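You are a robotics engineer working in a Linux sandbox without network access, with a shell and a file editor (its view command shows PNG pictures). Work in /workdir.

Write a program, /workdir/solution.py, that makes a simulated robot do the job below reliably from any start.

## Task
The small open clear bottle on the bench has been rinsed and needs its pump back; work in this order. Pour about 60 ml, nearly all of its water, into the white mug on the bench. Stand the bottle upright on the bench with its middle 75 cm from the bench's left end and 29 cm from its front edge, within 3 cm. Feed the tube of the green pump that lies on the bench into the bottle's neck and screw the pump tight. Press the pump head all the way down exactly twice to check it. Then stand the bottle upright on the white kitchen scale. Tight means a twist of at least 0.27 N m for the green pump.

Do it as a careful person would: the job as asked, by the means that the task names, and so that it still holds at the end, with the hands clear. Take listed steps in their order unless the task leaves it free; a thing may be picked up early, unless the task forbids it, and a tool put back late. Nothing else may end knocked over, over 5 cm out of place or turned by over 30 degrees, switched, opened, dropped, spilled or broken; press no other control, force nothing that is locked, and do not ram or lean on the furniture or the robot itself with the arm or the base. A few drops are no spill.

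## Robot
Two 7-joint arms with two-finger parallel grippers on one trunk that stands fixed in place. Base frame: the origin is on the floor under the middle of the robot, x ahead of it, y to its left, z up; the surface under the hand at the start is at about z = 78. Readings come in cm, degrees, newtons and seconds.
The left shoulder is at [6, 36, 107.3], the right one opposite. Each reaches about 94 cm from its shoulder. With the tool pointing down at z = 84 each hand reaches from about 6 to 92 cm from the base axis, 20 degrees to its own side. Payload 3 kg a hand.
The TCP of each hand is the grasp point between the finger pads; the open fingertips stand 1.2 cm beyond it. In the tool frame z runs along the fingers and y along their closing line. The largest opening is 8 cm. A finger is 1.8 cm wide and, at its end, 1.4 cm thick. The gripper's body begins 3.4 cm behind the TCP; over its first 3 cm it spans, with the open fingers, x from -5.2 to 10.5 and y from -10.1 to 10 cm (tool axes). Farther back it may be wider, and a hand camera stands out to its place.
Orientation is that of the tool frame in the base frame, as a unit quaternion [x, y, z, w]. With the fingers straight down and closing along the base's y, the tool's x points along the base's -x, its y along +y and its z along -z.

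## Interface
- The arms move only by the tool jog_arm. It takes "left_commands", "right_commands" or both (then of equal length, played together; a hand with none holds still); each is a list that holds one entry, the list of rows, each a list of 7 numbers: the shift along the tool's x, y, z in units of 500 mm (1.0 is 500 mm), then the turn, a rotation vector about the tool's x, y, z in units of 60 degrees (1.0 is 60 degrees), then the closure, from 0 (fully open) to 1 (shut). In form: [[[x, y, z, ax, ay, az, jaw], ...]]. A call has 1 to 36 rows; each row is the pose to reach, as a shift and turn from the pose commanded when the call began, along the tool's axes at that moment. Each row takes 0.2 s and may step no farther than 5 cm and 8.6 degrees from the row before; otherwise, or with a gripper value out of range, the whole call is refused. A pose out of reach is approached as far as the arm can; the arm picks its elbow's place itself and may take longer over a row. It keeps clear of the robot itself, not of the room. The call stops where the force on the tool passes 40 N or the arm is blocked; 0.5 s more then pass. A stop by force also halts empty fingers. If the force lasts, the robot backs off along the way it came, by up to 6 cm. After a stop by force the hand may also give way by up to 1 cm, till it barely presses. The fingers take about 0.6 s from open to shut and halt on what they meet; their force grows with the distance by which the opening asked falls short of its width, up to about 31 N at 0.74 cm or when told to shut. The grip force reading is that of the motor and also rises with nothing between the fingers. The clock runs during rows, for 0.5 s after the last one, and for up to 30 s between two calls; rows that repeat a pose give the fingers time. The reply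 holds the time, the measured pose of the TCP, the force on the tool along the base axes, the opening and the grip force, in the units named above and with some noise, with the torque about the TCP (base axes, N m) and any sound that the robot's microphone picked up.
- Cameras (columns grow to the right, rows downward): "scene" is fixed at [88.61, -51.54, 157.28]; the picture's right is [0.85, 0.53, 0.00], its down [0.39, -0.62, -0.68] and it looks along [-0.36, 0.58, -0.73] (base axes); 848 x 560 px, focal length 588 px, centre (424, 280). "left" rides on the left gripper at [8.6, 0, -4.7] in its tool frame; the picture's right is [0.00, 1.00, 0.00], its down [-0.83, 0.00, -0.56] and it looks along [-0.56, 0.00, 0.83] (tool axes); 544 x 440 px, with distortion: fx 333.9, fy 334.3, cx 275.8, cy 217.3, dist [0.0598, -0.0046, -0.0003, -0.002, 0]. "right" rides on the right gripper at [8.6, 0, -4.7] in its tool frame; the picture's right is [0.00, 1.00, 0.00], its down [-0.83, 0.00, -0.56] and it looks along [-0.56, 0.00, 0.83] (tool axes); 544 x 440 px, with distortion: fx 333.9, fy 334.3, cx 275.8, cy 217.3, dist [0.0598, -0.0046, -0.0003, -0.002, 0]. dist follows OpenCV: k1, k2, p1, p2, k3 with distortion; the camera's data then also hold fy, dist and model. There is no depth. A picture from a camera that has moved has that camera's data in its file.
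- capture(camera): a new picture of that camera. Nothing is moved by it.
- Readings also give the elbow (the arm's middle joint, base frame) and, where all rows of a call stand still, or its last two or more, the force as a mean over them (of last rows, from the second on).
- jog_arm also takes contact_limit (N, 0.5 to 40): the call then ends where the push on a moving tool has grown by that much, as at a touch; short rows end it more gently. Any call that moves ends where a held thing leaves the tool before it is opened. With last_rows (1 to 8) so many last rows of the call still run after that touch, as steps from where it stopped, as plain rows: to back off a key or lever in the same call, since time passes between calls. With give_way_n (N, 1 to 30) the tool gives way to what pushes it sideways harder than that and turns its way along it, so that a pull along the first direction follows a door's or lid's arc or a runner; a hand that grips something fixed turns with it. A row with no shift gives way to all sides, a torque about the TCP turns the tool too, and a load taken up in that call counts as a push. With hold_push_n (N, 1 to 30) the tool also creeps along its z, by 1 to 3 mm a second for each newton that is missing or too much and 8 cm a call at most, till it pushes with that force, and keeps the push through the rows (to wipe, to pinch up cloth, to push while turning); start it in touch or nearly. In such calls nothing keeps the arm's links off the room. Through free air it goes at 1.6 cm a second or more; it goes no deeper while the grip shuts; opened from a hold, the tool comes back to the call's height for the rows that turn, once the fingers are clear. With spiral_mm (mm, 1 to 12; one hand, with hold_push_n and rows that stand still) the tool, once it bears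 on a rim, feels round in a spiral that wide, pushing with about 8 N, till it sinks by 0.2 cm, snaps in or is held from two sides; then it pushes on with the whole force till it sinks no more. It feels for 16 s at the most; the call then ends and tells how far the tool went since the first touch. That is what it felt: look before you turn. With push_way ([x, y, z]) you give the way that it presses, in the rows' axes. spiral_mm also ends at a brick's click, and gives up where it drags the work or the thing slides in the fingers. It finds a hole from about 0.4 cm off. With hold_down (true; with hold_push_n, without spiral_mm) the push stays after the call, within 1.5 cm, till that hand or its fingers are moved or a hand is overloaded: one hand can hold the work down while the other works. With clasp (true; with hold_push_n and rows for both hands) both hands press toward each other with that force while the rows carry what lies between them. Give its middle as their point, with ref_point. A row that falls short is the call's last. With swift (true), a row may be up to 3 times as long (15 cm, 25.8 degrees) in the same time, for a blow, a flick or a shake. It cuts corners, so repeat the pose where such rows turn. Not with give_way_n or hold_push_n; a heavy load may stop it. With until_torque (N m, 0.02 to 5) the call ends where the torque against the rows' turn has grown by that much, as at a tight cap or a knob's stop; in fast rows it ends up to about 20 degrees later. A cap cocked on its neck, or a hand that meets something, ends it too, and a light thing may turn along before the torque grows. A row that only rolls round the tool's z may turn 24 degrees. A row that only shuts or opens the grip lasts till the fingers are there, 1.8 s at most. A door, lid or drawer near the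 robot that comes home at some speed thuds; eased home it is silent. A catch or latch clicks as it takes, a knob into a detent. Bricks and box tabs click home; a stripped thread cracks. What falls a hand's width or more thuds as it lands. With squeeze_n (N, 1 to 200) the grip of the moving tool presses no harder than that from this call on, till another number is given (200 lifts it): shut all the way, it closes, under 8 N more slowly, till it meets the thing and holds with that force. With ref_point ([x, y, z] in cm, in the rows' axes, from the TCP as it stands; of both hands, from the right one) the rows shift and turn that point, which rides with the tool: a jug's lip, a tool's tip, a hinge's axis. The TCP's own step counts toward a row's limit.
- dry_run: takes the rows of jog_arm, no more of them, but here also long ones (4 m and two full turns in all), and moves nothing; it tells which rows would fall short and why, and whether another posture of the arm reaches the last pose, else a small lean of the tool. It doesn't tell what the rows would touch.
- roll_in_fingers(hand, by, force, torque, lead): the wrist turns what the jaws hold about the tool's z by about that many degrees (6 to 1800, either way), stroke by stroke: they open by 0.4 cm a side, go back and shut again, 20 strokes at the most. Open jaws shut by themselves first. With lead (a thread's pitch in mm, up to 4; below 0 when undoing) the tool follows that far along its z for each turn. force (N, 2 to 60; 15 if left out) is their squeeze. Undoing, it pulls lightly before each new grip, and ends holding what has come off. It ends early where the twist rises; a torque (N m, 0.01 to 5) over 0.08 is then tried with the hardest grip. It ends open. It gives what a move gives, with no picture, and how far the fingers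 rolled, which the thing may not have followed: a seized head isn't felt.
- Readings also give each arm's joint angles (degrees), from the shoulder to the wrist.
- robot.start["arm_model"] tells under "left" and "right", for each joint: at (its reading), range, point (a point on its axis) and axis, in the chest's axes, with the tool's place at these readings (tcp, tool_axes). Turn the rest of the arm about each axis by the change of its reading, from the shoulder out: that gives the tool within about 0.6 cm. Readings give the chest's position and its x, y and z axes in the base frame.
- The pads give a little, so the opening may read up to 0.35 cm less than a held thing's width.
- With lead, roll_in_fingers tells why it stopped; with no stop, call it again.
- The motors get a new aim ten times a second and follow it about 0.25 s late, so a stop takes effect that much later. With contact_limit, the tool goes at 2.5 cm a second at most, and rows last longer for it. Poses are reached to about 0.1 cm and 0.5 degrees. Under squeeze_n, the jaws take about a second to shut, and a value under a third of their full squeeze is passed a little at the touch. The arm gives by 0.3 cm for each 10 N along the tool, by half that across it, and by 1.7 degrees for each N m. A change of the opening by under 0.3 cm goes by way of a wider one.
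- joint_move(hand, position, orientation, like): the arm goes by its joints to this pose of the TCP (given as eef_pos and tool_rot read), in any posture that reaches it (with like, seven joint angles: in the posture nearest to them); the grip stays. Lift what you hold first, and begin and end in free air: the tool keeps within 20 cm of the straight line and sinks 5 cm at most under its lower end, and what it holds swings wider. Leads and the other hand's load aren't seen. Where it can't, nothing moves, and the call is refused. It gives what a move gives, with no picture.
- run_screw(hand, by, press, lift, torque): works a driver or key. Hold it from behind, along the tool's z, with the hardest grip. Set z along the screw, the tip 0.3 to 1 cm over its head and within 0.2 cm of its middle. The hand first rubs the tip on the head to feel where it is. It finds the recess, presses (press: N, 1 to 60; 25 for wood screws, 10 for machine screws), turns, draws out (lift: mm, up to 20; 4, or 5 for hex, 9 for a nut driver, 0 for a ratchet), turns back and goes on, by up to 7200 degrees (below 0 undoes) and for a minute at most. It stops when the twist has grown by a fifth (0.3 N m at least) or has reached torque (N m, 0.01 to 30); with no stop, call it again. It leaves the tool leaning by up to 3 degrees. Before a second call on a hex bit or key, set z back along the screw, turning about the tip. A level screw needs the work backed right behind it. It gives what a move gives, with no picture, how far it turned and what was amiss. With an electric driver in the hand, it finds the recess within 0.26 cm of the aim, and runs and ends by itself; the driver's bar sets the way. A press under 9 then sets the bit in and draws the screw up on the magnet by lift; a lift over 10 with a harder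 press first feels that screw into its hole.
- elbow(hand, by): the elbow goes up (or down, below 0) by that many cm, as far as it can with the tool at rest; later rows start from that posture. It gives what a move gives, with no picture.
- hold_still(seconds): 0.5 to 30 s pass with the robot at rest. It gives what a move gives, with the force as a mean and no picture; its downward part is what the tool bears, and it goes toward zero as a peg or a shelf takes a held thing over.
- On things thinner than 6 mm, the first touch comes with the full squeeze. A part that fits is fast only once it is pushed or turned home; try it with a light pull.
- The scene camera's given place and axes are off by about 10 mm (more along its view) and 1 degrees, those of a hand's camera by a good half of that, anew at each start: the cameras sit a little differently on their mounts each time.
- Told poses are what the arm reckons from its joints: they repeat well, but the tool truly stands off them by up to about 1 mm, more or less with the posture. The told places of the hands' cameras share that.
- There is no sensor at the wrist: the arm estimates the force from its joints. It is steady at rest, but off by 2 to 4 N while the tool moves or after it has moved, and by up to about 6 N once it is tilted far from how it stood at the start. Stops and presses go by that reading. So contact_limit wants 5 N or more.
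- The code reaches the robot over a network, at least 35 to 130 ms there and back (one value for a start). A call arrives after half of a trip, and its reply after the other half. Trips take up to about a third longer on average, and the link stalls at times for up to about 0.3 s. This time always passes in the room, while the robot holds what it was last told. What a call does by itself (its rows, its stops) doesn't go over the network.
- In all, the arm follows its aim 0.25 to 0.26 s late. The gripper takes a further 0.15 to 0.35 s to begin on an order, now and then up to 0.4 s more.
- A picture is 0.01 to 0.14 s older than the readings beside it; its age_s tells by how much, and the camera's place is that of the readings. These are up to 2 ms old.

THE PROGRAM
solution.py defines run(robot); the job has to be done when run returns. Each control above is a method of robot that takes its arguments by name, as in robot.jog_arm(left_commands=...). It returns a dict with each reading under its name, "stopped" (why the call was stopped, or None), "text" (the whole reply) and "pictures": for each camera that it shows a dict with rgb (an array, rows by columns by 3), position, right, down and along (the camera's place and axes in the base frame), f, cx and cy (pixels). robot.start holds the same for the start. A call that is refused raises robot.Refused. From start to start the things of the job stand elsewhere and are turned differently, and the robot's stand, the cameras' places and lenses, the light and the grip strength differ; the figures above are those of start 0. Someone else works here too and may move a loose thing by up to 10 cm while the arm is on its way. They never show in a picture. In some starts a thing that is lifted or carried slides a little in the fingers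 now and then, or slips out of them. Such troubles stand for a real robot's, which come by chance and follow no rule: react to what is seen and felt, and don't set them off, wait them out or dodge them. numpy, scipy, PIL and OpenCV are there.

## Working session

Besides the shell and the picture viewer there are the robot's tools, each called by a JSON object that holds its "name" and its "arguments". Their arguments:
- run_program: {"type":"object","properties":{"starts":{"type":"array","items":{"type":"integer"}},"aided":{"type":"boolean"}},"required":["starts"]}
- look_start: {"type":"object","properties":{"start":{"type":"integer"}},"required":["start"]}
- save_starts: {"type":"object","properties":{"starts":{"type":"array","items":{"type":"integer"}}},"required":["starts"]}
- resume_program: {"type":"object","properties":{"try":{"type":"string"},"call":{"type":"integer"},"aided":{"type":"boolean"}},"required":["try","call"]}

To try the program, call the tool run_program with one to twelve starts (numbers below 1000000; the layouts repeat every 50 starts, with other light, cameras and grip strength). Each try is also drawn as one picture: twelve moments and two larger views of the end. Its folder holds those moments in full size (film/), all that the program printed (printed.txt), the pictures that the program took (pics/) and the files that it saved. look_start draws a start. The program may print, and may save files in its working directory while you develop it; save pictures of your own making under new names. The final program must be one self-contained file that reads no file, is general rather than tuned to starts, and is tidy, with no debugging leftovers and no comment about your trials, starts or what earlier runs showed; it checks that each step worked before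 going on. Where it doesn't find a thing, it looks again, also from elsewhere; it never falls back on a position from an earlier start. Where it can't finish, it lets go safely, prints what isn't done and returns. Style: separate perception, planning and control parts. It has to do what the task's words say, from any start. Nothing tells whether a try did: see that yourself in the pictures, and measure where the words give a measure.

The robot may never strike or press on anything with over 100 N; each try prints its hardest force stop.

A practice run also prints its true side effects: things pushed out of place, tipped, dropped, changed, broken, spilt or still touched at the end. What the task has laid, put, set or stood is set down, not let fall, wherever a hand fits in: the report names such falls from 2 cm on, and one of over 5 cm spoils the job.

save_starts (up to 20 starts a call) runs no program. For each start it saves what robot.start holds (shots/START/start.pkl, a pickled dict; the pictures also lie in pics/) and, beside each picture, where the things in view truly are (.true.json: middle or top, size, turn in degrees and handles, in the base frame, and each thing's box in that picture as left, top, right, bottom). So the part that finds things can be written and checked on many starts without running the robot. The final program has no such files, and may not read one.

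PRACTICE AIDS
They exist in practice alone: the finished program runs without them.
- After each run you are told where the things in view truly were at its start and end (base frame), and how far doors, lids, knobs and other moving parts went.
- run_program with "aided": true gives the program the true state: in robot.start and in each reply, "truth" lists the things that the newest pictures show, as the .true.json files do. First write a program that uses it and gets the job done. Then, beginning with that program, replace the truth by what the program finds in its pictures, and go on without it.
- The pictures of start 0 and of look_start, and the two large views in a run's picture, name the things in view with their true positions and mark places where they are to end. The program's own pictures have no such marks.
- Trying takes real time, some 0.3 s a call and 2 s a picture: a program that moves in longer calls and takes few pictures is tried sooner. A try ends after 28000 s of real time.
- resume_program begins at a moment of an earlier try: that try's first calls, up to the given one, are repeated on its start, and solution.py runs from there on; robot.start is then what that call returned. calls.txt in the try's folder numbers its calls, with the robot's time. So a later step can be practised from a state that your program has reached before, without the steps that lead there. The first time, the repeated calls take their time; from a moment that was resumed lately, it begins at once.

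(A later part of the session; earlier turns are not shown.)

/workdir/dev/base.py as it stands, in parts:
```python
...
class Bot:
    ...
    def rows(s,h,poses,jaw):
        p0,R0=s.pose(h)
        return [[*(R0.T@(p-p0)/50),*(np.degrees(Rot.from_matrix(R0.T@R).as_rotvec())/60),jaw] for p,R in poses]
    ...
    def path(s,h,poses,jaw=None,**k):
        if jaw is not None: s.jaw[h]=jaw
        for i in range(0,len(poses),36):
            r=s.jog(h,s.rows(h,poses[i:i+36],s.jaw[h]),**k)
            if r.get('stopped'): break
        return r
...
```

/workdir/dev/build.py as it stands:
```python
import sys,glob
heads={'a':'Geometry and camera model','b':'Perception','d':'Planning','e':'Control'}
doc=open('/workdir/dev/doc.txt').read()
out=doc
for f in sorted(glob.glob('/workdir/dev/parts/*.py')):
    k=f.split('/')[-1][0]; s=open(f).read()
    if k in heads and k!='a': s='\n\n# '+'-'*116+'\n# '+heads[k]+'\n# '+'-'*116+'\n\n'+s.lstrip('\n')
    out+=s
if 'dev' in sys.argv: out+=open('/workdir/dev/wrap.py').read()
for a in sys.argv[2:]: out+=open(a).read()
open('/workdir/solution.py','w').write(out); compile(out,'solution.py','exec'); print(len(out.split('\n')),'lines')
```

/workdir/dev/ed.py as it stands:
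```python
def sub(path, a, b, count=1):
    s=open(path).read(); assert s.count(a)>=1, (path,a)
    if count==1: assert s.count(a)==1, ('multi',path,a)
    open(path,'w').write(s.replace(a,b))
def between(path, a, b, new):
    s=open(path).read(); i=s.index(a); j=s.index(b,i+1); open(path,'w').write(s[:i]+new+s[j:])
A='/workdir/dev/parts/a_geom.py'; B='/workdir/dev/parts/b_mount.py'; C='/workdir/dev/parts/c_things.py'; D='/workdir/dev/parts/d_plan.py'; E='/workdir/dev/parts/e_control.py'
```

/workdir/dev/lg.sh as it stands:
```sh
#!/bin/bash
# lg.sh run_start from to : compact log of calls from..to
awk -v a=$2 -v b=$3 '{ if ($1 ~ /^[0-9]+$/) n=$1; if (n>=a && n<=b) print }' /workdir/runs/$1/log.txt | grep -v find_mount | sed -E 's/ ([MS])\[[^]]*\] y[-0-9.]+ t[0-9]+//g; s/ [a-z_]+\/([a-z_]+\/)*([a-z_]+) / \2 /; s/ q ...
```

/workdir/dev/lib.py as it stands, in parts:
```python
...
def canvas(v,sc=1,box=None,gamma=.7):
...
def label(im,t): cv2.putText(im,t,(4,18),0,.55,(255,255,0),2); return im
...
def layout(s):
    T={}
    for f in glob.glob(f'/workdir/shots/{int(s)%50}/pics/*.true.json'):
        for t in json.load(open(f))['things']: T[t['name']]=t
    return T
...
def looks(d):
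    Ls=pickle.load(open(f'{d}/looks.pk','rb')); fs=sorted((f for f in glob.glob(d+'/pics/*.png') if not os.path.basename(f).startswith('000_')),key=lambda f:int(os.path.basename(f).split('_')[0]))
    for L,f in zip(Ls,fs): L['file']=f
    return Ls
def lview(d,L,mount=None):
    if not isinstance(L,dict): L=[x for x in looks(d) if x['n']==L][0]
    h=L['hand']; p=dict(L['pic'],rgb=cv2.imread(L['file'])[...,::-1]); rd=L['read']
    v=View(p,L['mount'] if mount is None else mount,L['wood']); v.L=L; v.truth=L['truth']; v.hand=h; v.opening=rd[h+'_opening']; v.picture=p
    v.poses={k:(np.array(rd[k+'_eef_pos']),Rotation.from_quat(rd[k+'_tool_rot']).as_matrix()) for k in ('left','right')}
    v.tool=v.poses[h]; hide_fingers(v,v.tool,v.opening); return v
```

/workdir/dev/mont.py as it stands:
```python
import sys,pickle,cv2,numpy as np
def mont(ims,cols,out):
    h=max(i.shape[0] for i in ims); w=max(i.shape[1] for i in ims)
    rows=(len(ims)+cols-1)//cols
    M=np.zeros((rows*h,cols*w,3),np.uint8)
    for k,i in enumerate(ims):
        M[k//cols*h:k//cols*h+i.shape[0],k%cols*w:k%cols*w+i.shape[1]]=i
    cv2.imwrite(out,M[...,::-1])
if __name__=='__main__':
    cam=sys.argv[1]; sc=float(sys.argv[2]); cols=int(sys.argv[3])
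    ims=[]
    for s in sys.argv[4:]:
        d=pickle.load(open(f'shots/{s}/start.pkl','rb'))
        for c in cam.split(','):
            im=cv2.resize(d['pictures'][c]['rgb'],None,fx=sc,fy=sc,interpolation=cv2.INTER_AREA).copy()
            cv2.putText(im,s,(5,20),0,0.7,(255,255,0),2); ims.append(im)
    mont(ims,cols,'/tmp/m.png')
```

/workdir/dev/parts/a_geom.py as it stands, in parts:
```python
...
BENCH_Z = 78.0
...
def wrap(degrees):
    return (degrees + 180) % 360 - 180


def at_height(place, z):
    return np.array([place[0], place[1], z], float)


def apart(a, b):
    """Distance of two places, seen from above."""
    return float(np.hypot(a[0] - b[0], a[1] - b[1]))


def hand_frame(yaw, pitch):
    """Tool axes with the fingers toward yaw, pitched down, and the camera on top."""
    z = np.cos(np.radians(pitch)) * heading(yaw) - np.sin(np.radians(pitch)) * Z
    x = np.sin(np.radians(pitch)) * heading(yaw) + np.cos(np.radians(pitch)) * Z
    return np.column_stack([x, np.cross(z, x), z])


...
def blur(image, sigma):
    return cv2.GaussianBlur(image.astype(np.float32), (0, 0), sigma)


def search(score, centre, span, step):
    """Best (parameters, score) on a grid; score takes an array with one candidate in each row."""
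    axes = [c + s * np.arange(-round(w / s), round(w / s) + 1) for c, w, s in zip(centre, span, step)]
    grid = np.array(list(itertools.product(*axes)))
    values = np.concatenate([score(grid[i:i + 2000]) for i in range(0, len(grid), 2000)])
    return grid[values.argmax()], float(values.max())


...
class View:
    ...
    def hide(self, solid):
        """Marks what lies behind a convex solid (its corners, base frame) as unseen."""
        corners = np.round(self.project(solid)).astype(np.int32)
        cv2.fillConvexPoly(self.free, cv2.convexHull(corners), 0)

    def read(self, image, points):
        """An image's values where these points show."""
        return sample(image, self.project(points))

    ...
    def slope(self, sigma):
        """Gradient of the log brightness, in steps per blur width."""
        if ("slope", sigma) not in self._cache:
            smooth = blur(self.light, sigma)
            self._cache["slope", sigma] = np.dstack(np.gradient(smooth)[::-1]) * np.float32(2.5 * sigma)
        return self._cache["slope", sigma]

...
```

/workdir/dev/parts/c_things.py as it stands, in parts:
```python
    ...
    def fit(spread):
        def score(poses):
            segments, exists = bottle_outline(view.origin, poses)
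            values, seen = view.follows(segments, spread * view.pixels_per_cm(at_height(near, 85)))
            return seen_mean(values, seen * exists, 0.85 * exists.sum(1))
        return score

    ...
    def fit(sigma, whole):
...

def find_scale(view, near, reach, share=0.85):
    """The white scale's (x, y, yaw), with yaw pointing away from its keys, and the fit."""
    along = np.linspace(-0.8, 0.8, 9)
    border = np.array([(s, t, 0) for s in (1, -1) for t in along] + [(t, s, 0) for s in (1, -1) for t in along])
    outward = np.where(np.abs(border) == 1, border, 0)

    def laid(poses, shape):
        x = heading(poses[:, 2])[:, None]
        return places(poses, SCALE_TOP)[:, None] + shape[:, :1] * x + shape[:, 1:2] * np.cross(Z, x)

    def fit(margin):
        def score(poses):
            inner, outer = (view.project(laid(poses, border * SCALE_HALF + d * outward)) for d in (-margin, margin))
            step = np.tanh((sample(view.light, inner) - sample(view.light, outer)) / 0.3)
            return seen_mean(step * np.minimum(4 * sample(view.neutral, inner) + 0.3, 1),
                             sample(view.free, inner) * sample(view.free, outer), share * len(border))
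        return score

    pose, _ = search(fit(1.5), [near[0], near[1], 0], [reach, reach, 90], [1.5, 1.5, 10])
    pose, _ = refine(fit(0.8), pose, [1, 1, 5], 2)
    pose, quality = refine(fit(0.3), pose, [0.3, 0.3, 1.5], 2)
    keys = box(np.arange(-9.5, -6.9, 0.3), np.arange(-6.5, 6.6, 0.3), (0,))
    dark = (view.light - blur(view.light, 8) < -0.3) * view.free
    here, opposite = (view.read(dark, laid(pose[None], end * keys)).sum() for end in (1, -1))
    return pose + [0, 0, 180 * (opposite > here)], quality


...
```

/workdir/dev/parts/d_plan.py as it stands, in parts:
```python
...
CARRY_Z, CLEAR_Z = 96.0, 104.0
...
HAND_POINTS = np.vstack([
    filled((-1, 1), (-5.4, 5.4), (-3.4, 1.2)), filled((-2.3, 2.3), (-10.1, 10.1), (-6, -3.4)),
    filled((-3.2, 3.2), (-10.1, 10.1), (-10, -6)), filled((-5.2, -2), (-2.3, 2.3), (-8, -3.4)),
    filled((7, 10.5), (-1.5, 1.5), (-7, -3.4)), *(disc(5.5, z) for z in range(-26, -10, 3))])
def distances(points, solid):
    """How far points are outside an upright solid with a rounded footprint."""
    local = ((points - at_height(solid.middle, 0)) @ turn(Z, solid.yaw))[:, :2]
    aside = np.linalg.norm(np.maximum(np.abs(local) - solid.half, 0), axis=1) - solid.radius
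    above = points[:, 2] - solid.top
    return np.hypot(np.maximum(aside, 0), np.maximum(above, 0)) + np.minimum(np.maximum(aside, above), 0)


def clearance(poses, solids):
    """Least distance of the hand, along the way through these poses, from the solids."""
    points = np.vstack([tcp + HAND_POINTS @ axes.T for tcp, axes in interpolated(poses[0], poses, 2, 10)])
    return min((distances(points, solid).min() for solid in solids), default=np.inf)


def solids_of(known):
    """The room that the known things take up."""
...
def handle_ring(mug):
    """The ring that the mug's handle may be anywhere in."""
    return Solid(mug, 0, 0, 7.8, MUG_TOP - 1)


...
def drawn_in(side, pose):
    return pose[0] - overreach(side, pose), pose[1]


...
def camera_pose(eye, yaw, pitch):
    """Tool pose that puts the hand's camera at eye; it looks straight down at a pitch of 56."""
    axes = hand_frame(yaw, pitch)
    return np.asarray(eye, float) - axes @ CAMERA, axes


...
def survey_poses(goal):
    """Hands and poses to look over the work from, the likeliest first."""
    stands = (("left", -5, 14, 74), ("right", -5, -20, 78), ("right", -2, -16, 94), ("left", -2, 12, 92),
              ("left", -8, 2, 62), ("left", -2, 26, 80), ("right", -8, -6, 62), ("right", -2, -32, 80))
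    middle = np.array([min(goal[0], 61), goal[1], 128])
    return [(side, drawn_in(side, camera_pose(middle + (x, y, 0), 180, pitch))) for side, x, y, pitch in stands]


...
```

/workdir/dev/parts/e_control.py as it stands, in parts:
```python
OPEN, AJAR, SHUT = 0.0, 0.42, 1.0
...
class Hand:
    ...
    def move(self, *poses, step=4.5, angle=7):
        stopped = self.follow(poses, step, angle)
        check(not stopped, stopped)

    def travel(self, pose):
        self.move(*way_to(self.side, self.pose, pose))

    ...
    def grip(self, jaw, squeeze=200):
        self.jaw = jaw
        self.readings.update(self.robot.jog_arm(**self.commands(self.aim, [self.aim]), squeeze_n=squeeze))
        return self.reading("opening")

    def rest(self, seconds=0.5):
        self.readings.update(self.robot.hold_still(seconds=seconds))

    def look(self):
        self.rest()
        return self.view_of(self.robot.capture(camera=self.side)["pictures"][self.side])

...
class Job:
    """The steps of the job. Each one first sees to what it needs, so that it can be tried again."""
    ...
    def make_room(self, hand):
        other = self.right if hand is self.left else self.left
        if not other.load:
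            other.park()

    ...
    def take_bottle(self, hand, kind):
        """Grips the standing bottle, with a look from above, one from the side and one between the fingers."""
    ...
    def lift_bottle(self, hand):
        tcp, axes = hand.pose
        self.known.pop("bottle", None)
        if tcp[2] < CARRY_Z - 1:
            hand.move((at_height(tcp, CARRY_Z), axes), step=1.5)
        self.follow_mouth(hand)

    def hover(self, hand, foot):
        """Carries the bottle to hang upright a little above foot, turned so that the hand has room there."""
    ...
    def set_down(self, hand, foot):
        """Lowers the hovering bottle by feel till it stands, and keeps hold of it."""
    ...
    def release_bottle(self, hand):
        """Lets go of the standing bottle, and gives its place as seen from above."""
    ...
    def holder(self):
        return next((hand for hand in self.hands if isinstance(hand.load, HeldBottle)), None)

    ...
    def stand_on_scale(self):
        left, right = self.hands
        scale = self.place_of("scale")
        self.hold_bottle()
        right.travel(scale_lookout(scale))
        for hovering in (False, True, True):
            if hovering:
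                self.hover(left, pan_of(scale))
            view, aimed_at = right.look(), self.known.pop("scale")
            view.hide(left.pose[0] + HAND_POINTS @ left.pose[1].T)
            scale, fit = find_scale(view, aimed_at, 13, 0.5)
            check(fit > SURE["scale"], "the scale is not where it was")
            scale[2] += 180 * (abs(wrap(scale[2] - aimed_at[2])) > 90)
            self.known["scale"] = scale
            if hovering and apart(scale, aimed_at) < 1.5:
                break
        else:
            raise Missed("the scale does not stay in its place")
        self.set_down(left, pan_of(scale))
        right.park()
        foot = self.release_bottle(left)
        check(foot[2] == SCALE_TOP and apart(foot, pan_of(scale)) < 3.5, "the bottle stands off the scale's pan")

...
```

View /tmp/m.png

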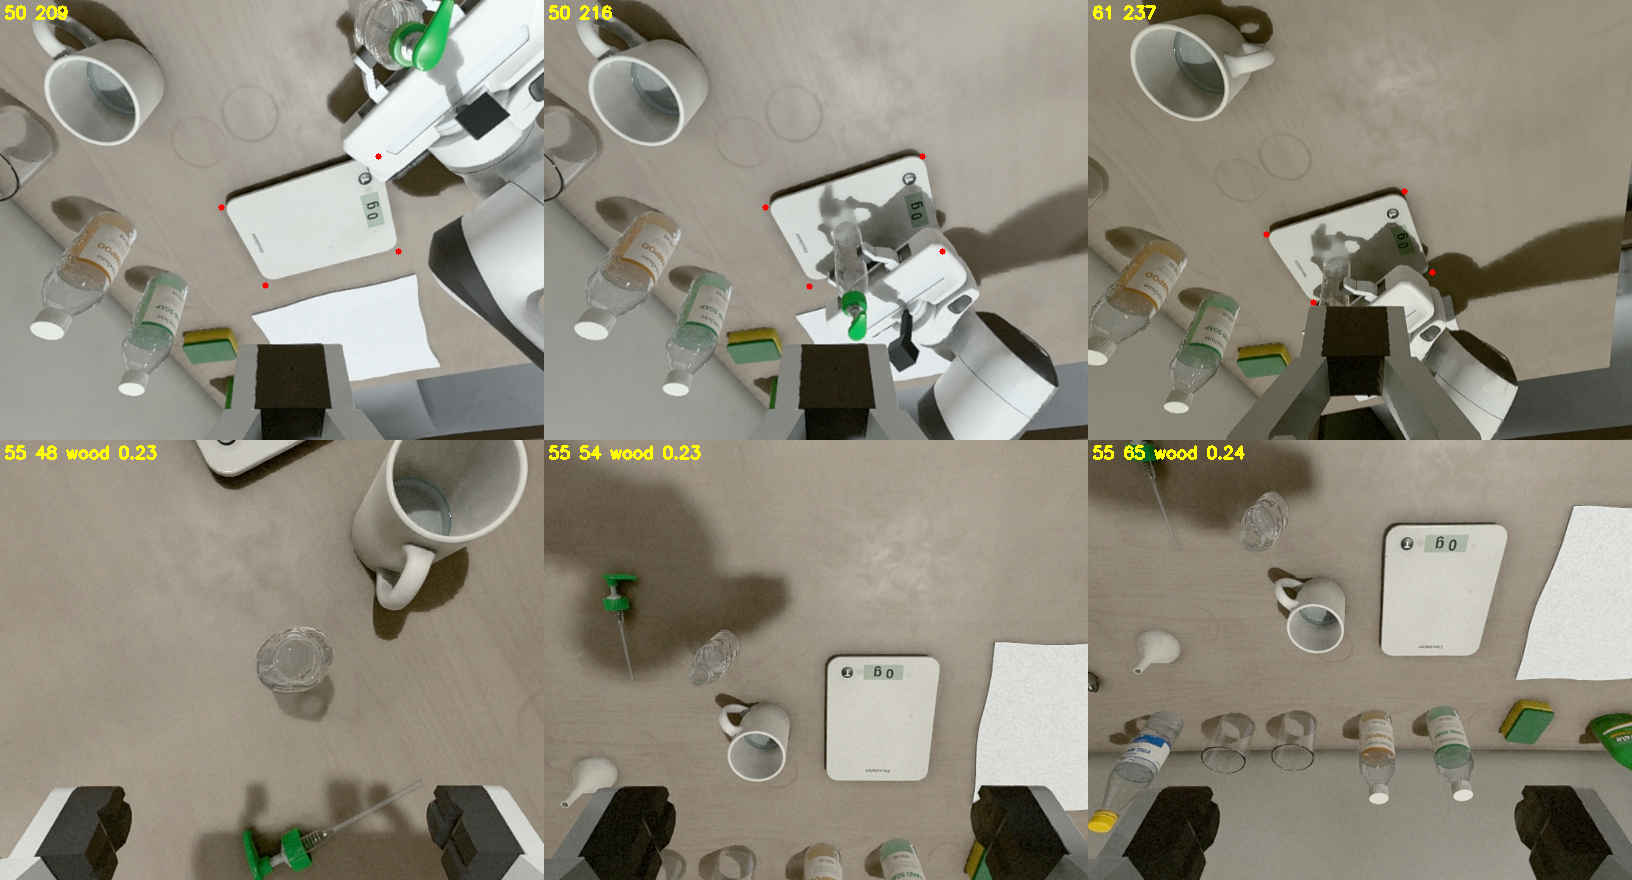

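```bash
cd /workdir && ls runs | tr '\n' ' '; nproc; cat > /tmp/b1.py <<'EOF'
exec(open('/workdir/dev/lib.py').read())
from collections import Counter
c=Counter(); rows=[]
for d in sorted(glob.glob('runs/*')):
    if not os.path.exists(d+'/looks.pk'): continue
    for L in looks(d):
        for f in L.get('found',[]):
            if f[0]=='find_bottle' and 'clear bottle' in L['truth']:
                B=L['truth']['clear bottle']; ok=f[2][0] is not None and apart(f[2][0],B['centre'])<2
                rows.append((d,L['n'],L['where'],ok,f[2][1],B['tilt'],'clear bottle' in L['shown']))
for w in sorted(set(r[2] for r in rows)):
    s=sorted(round(r[4],2) for r in rows if r[2]==w and r[3] and r[5]<10); n=sorted(round(r[4],2) for r in rows if r[2]==w and not r[3])
    print(w,len(s),s[:8],'med',np.median(s) if s else None,'neg',len(n),n[-5:])
EOF
python /tmp/b1.py
```

```text
003_start0 004_start0 005_start0 006_start0 007_start0 008_start0 009_start51 009_start52 009_start53 009_start54 009_start55 009_start56 009_start57 009_start58 009_start65 009_start71 009_start73 009_start77 010_start50 010_start51 010_start60 011_start50 011_start51 011_start55 011_start56 011_start60 011_start73 012_start50 012_start51 012_start55 012_start56 012_start60 012_start62 012_start68 012_start73 013_start55 014_start50 014_start51 014_start55 014_start56 014_start59 014_start61 014_start62 014_start63 014_start68 014_start73 2
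feed_tube/hold_bottle/take_bottle/look_down_on 29 [np.float32(0.77), np.float32(0.77), np.float32(0.77), np.float32(0.78), np.float32(0.78), np.float32(0.79), np.float32(0.81), np.float32(0.82)] med 0.84 neg 0 []
pour/survey 26 [np.float32(0.88), np.float32(0.88), np.float32(0.89), np.float32(0.95), np.float32(0.95), np.float32(0.96), np.float32(1.02), np.float32(1.04)] med 1.08 neg 0 []
pour/take_bottle/look_down_on 25 [np.float32(0.92), np.float32(0.97), np.float32(1.02), np.float32(1.18), np.float32(1.18), np.float32(1.21), np.float32(1.21), np.float32(1.22)] med 1.25 neg 0 []
stand_on_bench/release_bottle 23 [np.float32(0.69), np.float32(0.7), np.float32(0.73), np.float32(0.75), np.float32(0.76), np.float32(0.77), np.float32(0.82), np.float32(0.83)] med 0.86 neg 0 []
stand_on_bench/take_bottle/look_down_on 3 [np.float32(0.77), np.float32(0.82), np.float32(0.86)] med 0.82 neg 0 []
stand_on_bench/take_bottle/look_down_on/place_of/survey 13 [np.float32(0.35), np.float32(0.38), np.float32(0.41), np.float32(0.42), np.float32(0.42), np.float32(0.43), np.float32(0.44), np.float32(0.45)] med 0.44 neg 17 [np.float32(0.47), np.float32(0.47), np.float32(0.48), np.float32(0.49), np.float32(0.5)]
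```

```bash
cd /workdir && cat > /tmp/v.py <<'EOF'
exec(open('/workdir/dev/lib.py').read())
rows=[]
for d,n in (('014_start55',48),('014_start55',54),('014_start55',75),('012_start60',53)):
    v=lview('runs/'+d,n); im,_=canvas(v)
    w=np.clip((v.wood-blur(v.warmth,1.5))/0.2,0,1)
    g=np.linalg.norm(v.slope(0.8),axis=2); gr=np.percentile(g,40); e=blur(np.clip(g/gr/4-0.6,0,1),2)
    rows+= [label(im,f'{d} {n}'),np.dstack([w*255]*3).astype(np.uint8),np.dstack([e*255]*3).astype(np.uint8)]
mont([cv2.resize(r,None,fx=.85,fy=.85,interpolation=cv2.INTER_AREA) for r in rows],3,'/tmp/m.png')
EOF
python /tmp/v.py
```

```text
(no output)
```

View /tmp/m.png

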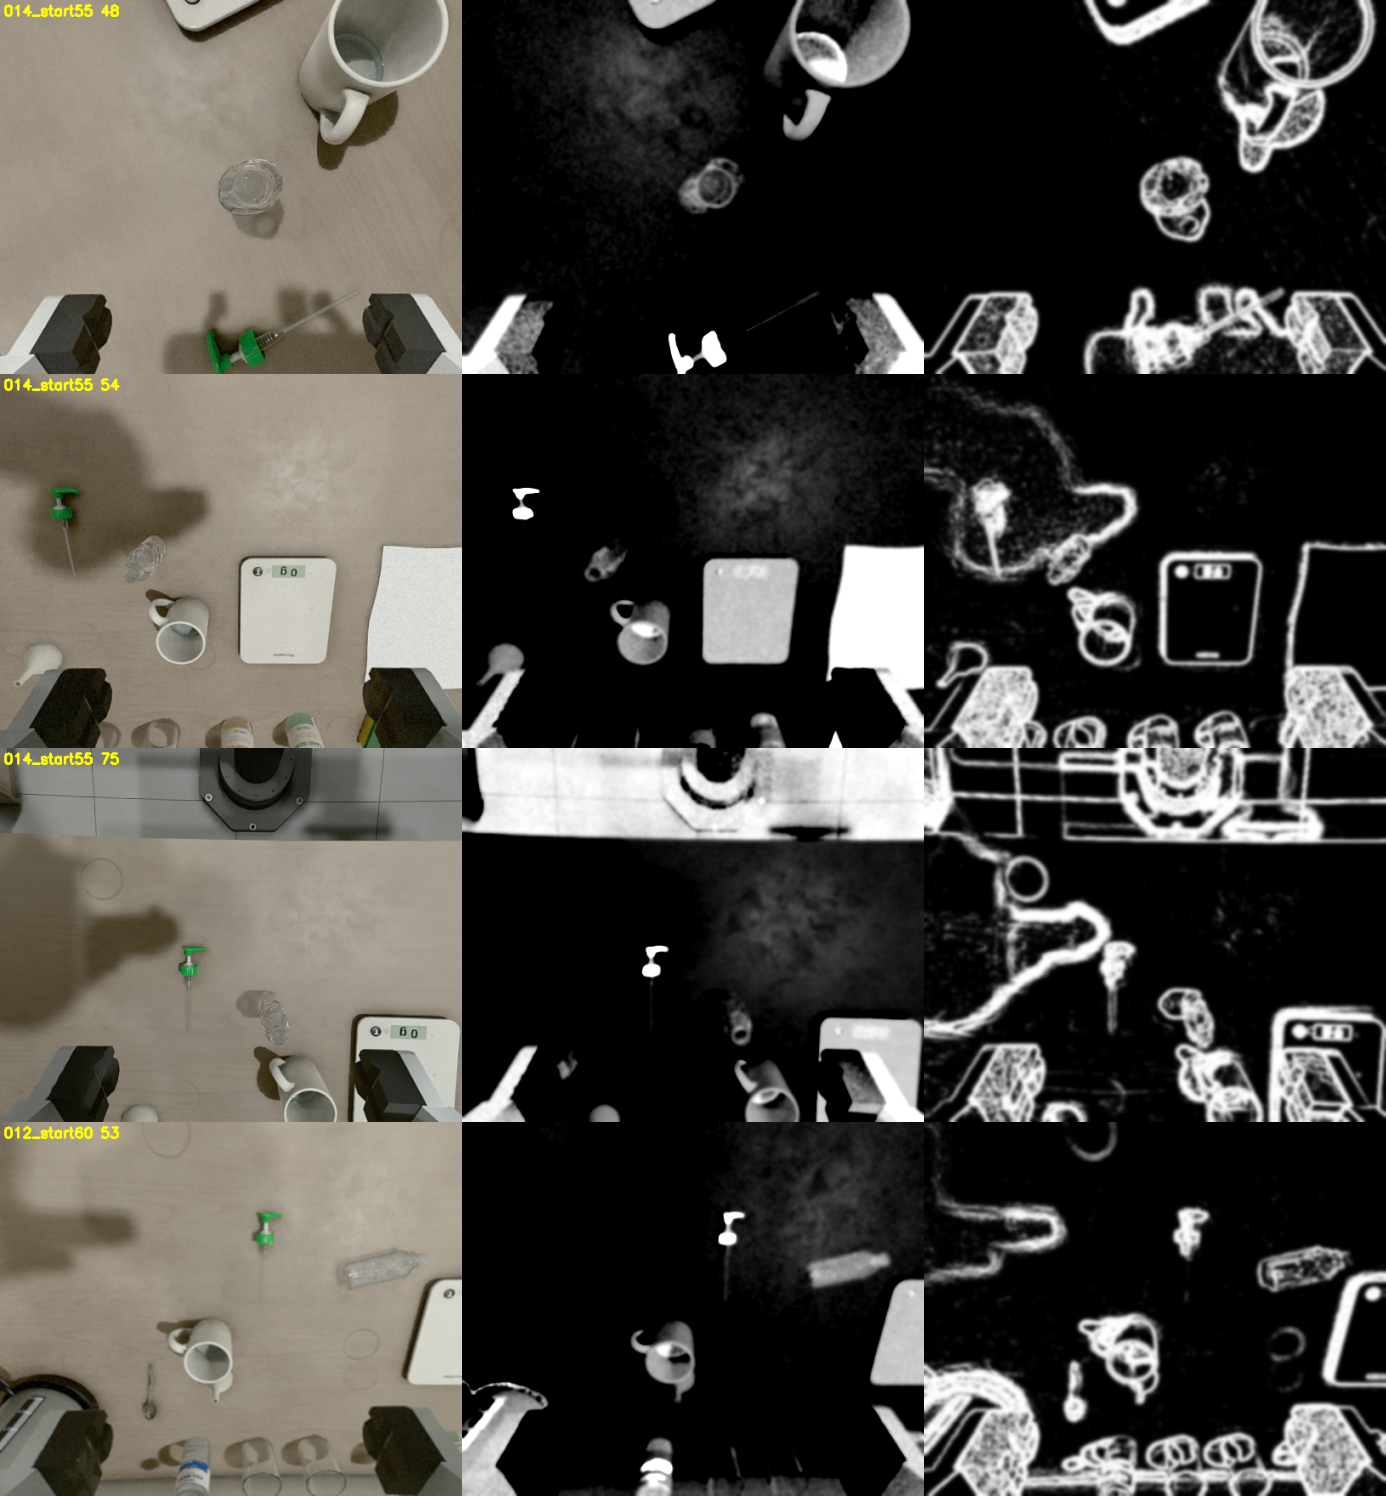

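```bash
cd /workdir && cat > dev/rep.py <<'EOF'
import sys,glob,re
import numpy as np
for d in sorted(glob.glob(f'/workdir/runs/{sys.argv[1]}*')):
    L=open(d+'/log.txt').read().split('\n')
    def lines(p): return [l for l in L if re.search(p,l)]
    def num(l,p): 
        m=re.search(p,l); return m and [float(x) for x in m.group(1).replace(',',' ').split()]
    out=[d.split('/')[-1]]
    rel=lines('LOOK stand_on_bench/release_bottle')
    out.append('lower%d spiral%d'%(len(lines(r"lower_tube R.*contact_limit"))//3+0,len(lines('spiral_mm'))))
    st=lines(r'screw_tight/stroke R'); out.append('seg%d'%len(st))
    tw=lines('rest screw_tight/twist'); v=[(num(l,r'TR \[([^]]*)\]')[2]-num(l,r'TL \[([^]]*)\]')[2])/2 for l in tw]
    out.append('twist '+' '.join('%.2f'%(np.mean(v[i:i+3])-np.mean(v[i+3:i+6])) for i in range(0,len(v)-5,6)))
    sc=lines('LOOK (screw_tight|press_twice)/see_collar'); 
    if sc:
        B=np.array([num(l,r'B\[([^]]*)\]') for l in sc if 'B[' in l]); t=[num(l,r'B\[[^]]*\] y\S+ t(\d+)')[0] for l in sc if 'B[' in l]; y=[num(l,r'B\[[^]]*\] y(\S+)')[0] for l in sc if 'B[' in l]
        out.append('drift%.1f tilt%d yaw%+d'%(np.linalg.norm(B-B[0],axis=1).max(),max(t),y[-1]-y[0]))
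    pr=lines(r'press_twice/press R'); out.append('press '+' '.join('%.2f/%.0f%s'%(num(l,r'R \d+ +\[([^]]*)\]')[2],num(l,r'F \[([^]]*)\]')[2],'*' if 'heard' in l else '') for l in pr))
    print(' '.join(out))
    for l in lines('TROUBLE'): print('    ',l[:150])
    snd=[re.search(r"^(\d+) \S+ (\S+).*(heard[^]]*)",l).groups() for l in lines('heard') if 'press' not in l]
    if snd: print('     ',snd)
EOF
python dev/rep.py 014
```

```text
014_start50 lower1 spiral0 seg24 twist 0.11 0.44 drift0.1 tilt1 yaw+0 press 95.19/10 94.43/17* 94.39/20 96.15/0 95.19/10 94.48/17* 94.39/20 94.38/26 96.21/-2
     !!!!! TROUBLE Missed('the scale does not stay in its place') 
     !!!!! TROUBLE Missed('the scale does not stay in its place') 
     !!!!! TROUBLE Missed('the scale does not stay in its place') 
014_start51 lower1 spiral1 seg24 twist 0.11 0.09 0.38 drift0.2 tilt1 yaw-15 press 95.21/12 94.55/17* 94.41/18 94.37/24 96.24/-1 95.19/11 94.56/18* 94.36/21 94.35/24 96.19/0
     !!!!! TROUBLE Missed('the scale does not stay in its place') 
014_start55 lower0 spiral0 seg0 twist  press 
     !!!!! TROUBLE Missed('the bottle does not stand where it was let go') 
     !!!!! TROUBLE Missed('the bottle is not to be seen') 
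     !!!!! TROUBLE Missed('the bottle is not to be seen') 
014_start56 lower1 spiral0 seg23 twist 0.16 0.48 drift0.1 tilt1 yaw-1 press 95.23/9 94.56/14* 94.39/17 94.38/22 96.17/-1 95.20/8 94.56/15* 94.38/18 94.37/23 96.17/-1
014_start59 lower1 spiral1 seg33 twist 0.01 0.03 0.33 0.33 0.47 drift0.1 tilt1 yaw+4 press 95.19/10 94.61/15* 94.46/15 94.38/20 94.37/25 96.14/2 95.23/10 94.61/16* 94.44/17 94.39/20 96.18/1
014_start61 lower1 spiral1 seg29 twist 0.35 0.46 drift0.1 tilt0 yaw+1 press 95.21/11 94.57/17* 94.48/20 94.47/24 96.09/0 95.19/11 94.55/18* 94.44/21 94.43/24 96.12/1
014_start62 lower1 spiral1 seg25 twist -0.05 -0.02 0.29 0.51 drift0.0 tilt1 yaw-2 press 95.19/10 94.52/16* 94.39/19 94.38/24 96.08/-1 95.16/9 94.53/16* 94.40/18 94.39/22 96.11/0
     !!!!! TROUBLE Missed("the bottle's neck is not to be seen in the fingers") 
014_start63 lower1 spiral1 seg25 twist 0.46 drift0.2 tilt1 yaw-7 press 95.33/6 94.64/13* 94.45/15 94.37/17 94.36/22 96.31/0 95.32/6 94.68/13* 94.46/15 94.36/17 94.35/22 96.31/0
     !!!!! TROUBLE Missed('the scale does not stay in its place') 
     !!!!! TROUBLE Missed('the scale does not stay in its place') 
     !!!!! TROUBLE Missed('the scale does not stay in its place') 
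014_start68 lower1 spiral1 seg23 twist 0.40 drift0.1 tilt1 yaw+2 press 95.21/8 94.57/13* 94.31/15 94.32/20 96.21/-2 95.21/10 94.54/14* 94.36/15 94.33/20 96.19/-2
014_start73 lower1 spiral1 seg34 twist 0.44 drift0.1 tilt1 yaw-2 press 95.25/11 94.62/14* 94.43/16 94.38/19 96.24/-1 95.25/10 94.60/16* 94.44/18 94.36/22 94.35/26 96.20/0
```

```bash
cd /workdir && W=170 dev/lg.sh 014_start62 8 32; for s in 50 51 56 59 61 62 63 68 73; do grep -B1 -h find_held_pump runs/014_start$s/log.txt | grep -v '^--' | sed -E 's/.*LOOK.*P\[[^]]*\] y[-0-9.]+ (t[0-9]+).*/\1/; s/ +find_held_pump \[ *(\S+) +0\. +(\S+) +(\S+) *\].*/(\1 \2 \3)/' | tr '\n' ' '; echo; done
```

```text
8 t13.3 make_room L 9 [ 44.15 51.91 120.09] y180 p90 F [-2.0, -2.6, -1.9] op 7.99 0.0 
9 t15.9 survey R 10 [ 63.4 -14.88 121.56] y180 p78 F [-1.2, -2.2, 2.1] op 7.99 0.0 
11 LOOK survey right B[58.2 16.2 84.4] y136.0 t0 P[ 64.5 -10. 79.4] y-90.0 t90 H[56. -9.5 79.2] now-0.0
 find_mug [ 77.48 -18.9 ] 0.95
12 t21.2 look_down_on R 14 [ 57.26 9.03 106.04] y-87 p62 F [-1.7, -0.5, -0.1] op 7.99 0.1 
13 t23.0 look_down_on R 6 [54.66 19.34 99.36] y-48 p56 F [-2.1, 1.3, -0.5] op 7.99 0.0 
15 LOOK look_down_on right B[58.2 16.2 84.4] y136.0 t0 P[ 64.5 -10. 79.4] y-90.0 t90 H[56. -9.5 79.2] now-0.0
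 find_bottle [ 58.18 16.29 -40. ] 1.39
16 dry take_bottle every row is in reach
17 t27.1 take_bottle R 9 [49.01 18.46 85.93] y-13 p8 F [-2.8, 2.1, 0.5] op 7.99 0.1 
19 LOOK take_bottle right B[58.2 16.2 84.4] y136.0 t0 P[ 64.5 -10. 79.4] y-90.0 t90 H[56. -9.5 79.2] now-0.0
 fit_bottle [ 58.11 16.18 -20. ] 0.53
20 t30.3 take_bottle R 6 [57.84 16.2 84.59] y-13 p8 F [-4.1, 1.1, -2.0] op 7.99 0.1 
22 LOOK take_bottle right B[58.2 16.2 84.4] y136.0 t0 P[ 64.5 -10. 79.4] y-90.0 t90 H[56. -9.5 79.2] now-0.0
 find_mouth [58.28 16.2 90.76 0. ] 0.51
23 t32.9 take_bottle R 1 [58.01 16.22 84.44] y-13 p8 F [-4.0, -0.3, -1.7] op 7.99 0.1 
24 t34.8 take_bottle R 1 {'sq': 200} [58.03 16.28 84.48] y-13 p8 F [-3.9, 0.2, -1.7] op 4.09 32.1 
26 LOOK follow_mouth right B[58.2 16.2 84.4] y136.0 t1 P[ 64.5 -10. 79.4] y-90.0 t90 H[56. -9.5 79.2] now-0.0
 find_mouth [58.37 16.29 90.75 0. ] 0.47
27 t38.6 lift_bottle R 8 [57.95 16.23 95.92] y-13 p8 F [-3.9, 0.4, -3.2] op 2.21 31.7 
29 LOOK follow_mouth right B[58.3 16.1 89.4] y149.0 t0 P[ 64.5 -10. 79.4] y-90.0 t90 H[56. -9.5 79.2] now-0.0
 find_mouth [ 58.2 16.25 101.58 0. ] 0.16
!!!!! TROUBLE Missed("the bottle's neck is not to be seen in the fingers") 
30 t42.4 _let_go2/let_go/put_bottle_back R 5 [58.06 16.4 90.75] y-13 p7 F [-4.9, -1.4, 21.8] op 2.23 31.9 
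31 t43.5 _let_go2/let_go/put_bottle_back R 28 {'cl': 6} [58.06 16.36 90.43] y-13 p8 F [-3.8, 2.1, 0.1] op 2.21 31.9 STOP row 3 (right hand): the force on the tool changed
32 t44.9 _let_go2/let_go/put_bottle_back R 1 {'sq': 200} [57.97 16.26 90.35] y-13 p8 F [-4.3, 0.8, -1.6] op 7.97 0.0 
t90 (-0.04 0.23 14.58) t90 (-0.1 0.24 14.37) t1 (-0.05 0.15 13.75) t1 (-0.08 0.22 14.33) t1 (-0.1 0.24 14.42) 
t90 (0.1 0.09 15.19) t90 (-0.05 0.04 12.58) t0 (-0. -0.04 12.04) t3 (-0. 0. 12.6) t3 (0. -0.01 12.39) t0 (-0.01 -0.02 12.16) t0 (-0.04 0.01 12.29) 
t90 (-0.01 -0.07 11.15) t90 (-0.05 -0.03 11.38) t1 (0.02 0.03 10.95) t1 (0.02 0.02 10.89) t1 (0.01 0.01 10.57) 
t90 (0.13 0.06 13.06) t90 (0.06 0.07 12.57) t0 (0.13 0.04 12.38) t1 (0.11 0.03 12.17) t1 (0.08 0.05 12.26) 
t90 (0.16 0.13 17.27) t90 (0.1 0.16 17.24) t0 (0.24 0.1 17.7) t1 (0.18 0.14 17.27) t0 (0.18 0.13 17.2) 
t90 (0.15 0.33 15.05) t90 (0.06 0.35 14.53) t4 (0.12 0.36 10.83) t0 (0.15 0.44 11.86) t1 (0.12 0.45 12.14) 
t90 (0.4 0.21 15.11) t90 (0.36 0.23 15.58) t1 (0.44 0.13 16.19) t1 (0.16 0.11 15.46) t0 (0.11 0.15 15.51) 
t90 (0.23 0.25 16.57) t90 (0.18 0.24 16.37) t1 (0.24 0.23 16.9) t0 (0.23 0.23 17.2) t1 (0.16 0.26 16.42) 
t90 (0.1 0.42 16.23) t90 (0.03 0.44 15.8) t0 (0.12 0.38 15.97) t0 (0.09 0.44 16.26) t0 (0.1 0.43 16.35) 
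```

```bash
cd /workdir && python - <<'EOF'
exec(open('dev/ed.py').read())
sub(C,'''def find_scale(view, near, reach, share=0.85):
    """The white scale's (x, y, yaw), with yaw pointing away from its keys, and the fit."""''','''def find_scale(view, near, reach, share=0.85, yaws=(0, 90)):
    """The white scale's (x, y, yaw), with yaw pointing away from its keys, and the fit; yaws is (middle, span)."""''')
sub(C,'[near[0], near[1], 0], [reach, reach, 90], [1.5, 1.5, 10])','[near[0], near[1], yaws[0]], [reach, reach, yaws[1]], [1.5, 1.5, 10])')
sub(E,'find_scale(view, aimed_at, 13, 0.5)','find_scale(view, aimed_at, 13, 0.5, (aimed_at[2], 30))')
EOF
cat > /tmp/s1.py <<'EOF'
exec(open('/workdir/dev/lib.py').read())
for d in sorted(glob.glob('runs/014*')):
    S=np.array(layout(d.split('start')[1])['kitchen scale']['centre']); out=[]
    for L in looks(d):
        if L['where']=='stand_on_scale':
            v=lview(d,L); l=v.poses['left']; v.hide(l[0]+HAND_POINTS@l[1].T)
            p,f=find_scale(v,S+[3,-4,0],13,0.5,(5,30)); out.append('%s %.2f'%(np.r_[p[:2]-S[:2],wrap(p[2])].round(1),f))
    T0=looks(d)[1]['truth']; mv=[]
    for nm,w in (('clear bottle','pour/take_bottle'),('green pump','feed_tube/take_pump')):
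        Ls=[L for L in looks(d) if L['where']==w]
        if Ls: mv.append(round(apart(Ls[0]['truth'][nm]['centre'],layout(d.split('start')[1])[nm]['centre']),1))
    print(d[-2:],mv,*out[:3])
EOF
python /tmp/s1.py
cat > dev/e9.py <<'EOF'

_sight = Job.sight
def _sight2(self, name, view, near, reach):
    if name != 'bottle': return _sight(self, name, view, near, reach)
    self.known[name] = at_height(_T['clear bottle']['centre'], BENCH_Z); return self.known[name]
Job.sight = _sight2
def _all_looks(job):
    for side, pose in survey_poses(job.goal):
        hand = job.left if side == 'left' else job.right
        job.make_room(hand); hand.travel(pose); hand.look()
    at = at_height(_T['clear bottle']['centre'], BENCH_Z)
    for hand, yaw in ((job.right, 200), (job.left, 265), (job.left, 120)):
        job.make_room(hand); hand.travel(drawn_in(hand.side, camera_pose(at + (_rng.uniform(-3, 3), _rng.uniform(-3, 3), 30), yaw, 56))); hand.look()
def _spot(job, room):
    S = solids_of({k: v for k, v in job.known.items() if k != 'bottle'}); S['h'] = handle_ring(job.known['mug'])
    while True:
        p = at_height(job.goal, BENCH_Z) + (_rng.uniform(-14, 6), _rng.uniform(-8, 14), 0)
        if min(distances(p[None], s)[0] for s in S.values()) > room: return p
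def stand(job):
    global _rng
    _rng = np.random.default_rng(int(abs(job.left.robot.start['left_eef_pos'][0] * 1000)))
    hand = job.holder() or (job.take_bottle(job.left, hold_grips), job.left)[1]; p = _spot(job, 5); job.hover(hand, p); job.set_down(hand, p); job.release_bottle(hand); _all_looks(job)
def lay(job):
    hand = job.left; job.take_bottle(hand, hold_grips); job.lift_bottle(hand)
    S = list(solids_of(job.known).values()) + [handle_ring(job.known['mug'])]
    for _ in range(200):
        p = _spot(job, 7.5); pose = (p + 3.2 * Z, hand_frame(_rng.uniform(50, 340), 90))
        if clearance([pose], S) > 1: break
    hand.move((at_height(hand.pose[0], CLEAR_Z), hand.pose[1]))
    hand.travel((at_height(p, CLEAR_Z), pose[1])); hand.move(pose, step=3); hand.load = None; hand.grip(OPEN); hand.rest(1); hand.move((at_height(p, CLEAR_Z), pose[1])); _all_looks(job)
STEPS = STEPS[:2] + (('stand', stand), ('lay', lay))
TRIES = 2
EOF
python dev/build.py dev dev/e9.py
```

```text
50 [0.0, 0.0] [-0.4 -0.9 -0.8] 0.95 [-0.3 -0.7  0.8] 0.92 [-0.2 -0.8 -0.5] 0.95
51 [0.0, 0.0] [-0.6 -0.1  0. ] 0.95 [-0.6  0.   0.8] 0.98 [-0.6 -0.2  0. ] 0.95
1591 linesTraceback (most recent call last):
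  File "/tmp/s1.py", line 3, in <module>
    S=np.array(layout(d.split('start')[1])['kitchen scale']['centre']); out=[]
               ~~~~~~~~~~~~~~~~~~~~~~~~~~~^^^^^^^^^^^^^^^^^
KeyError: 'kitchen scale'
```

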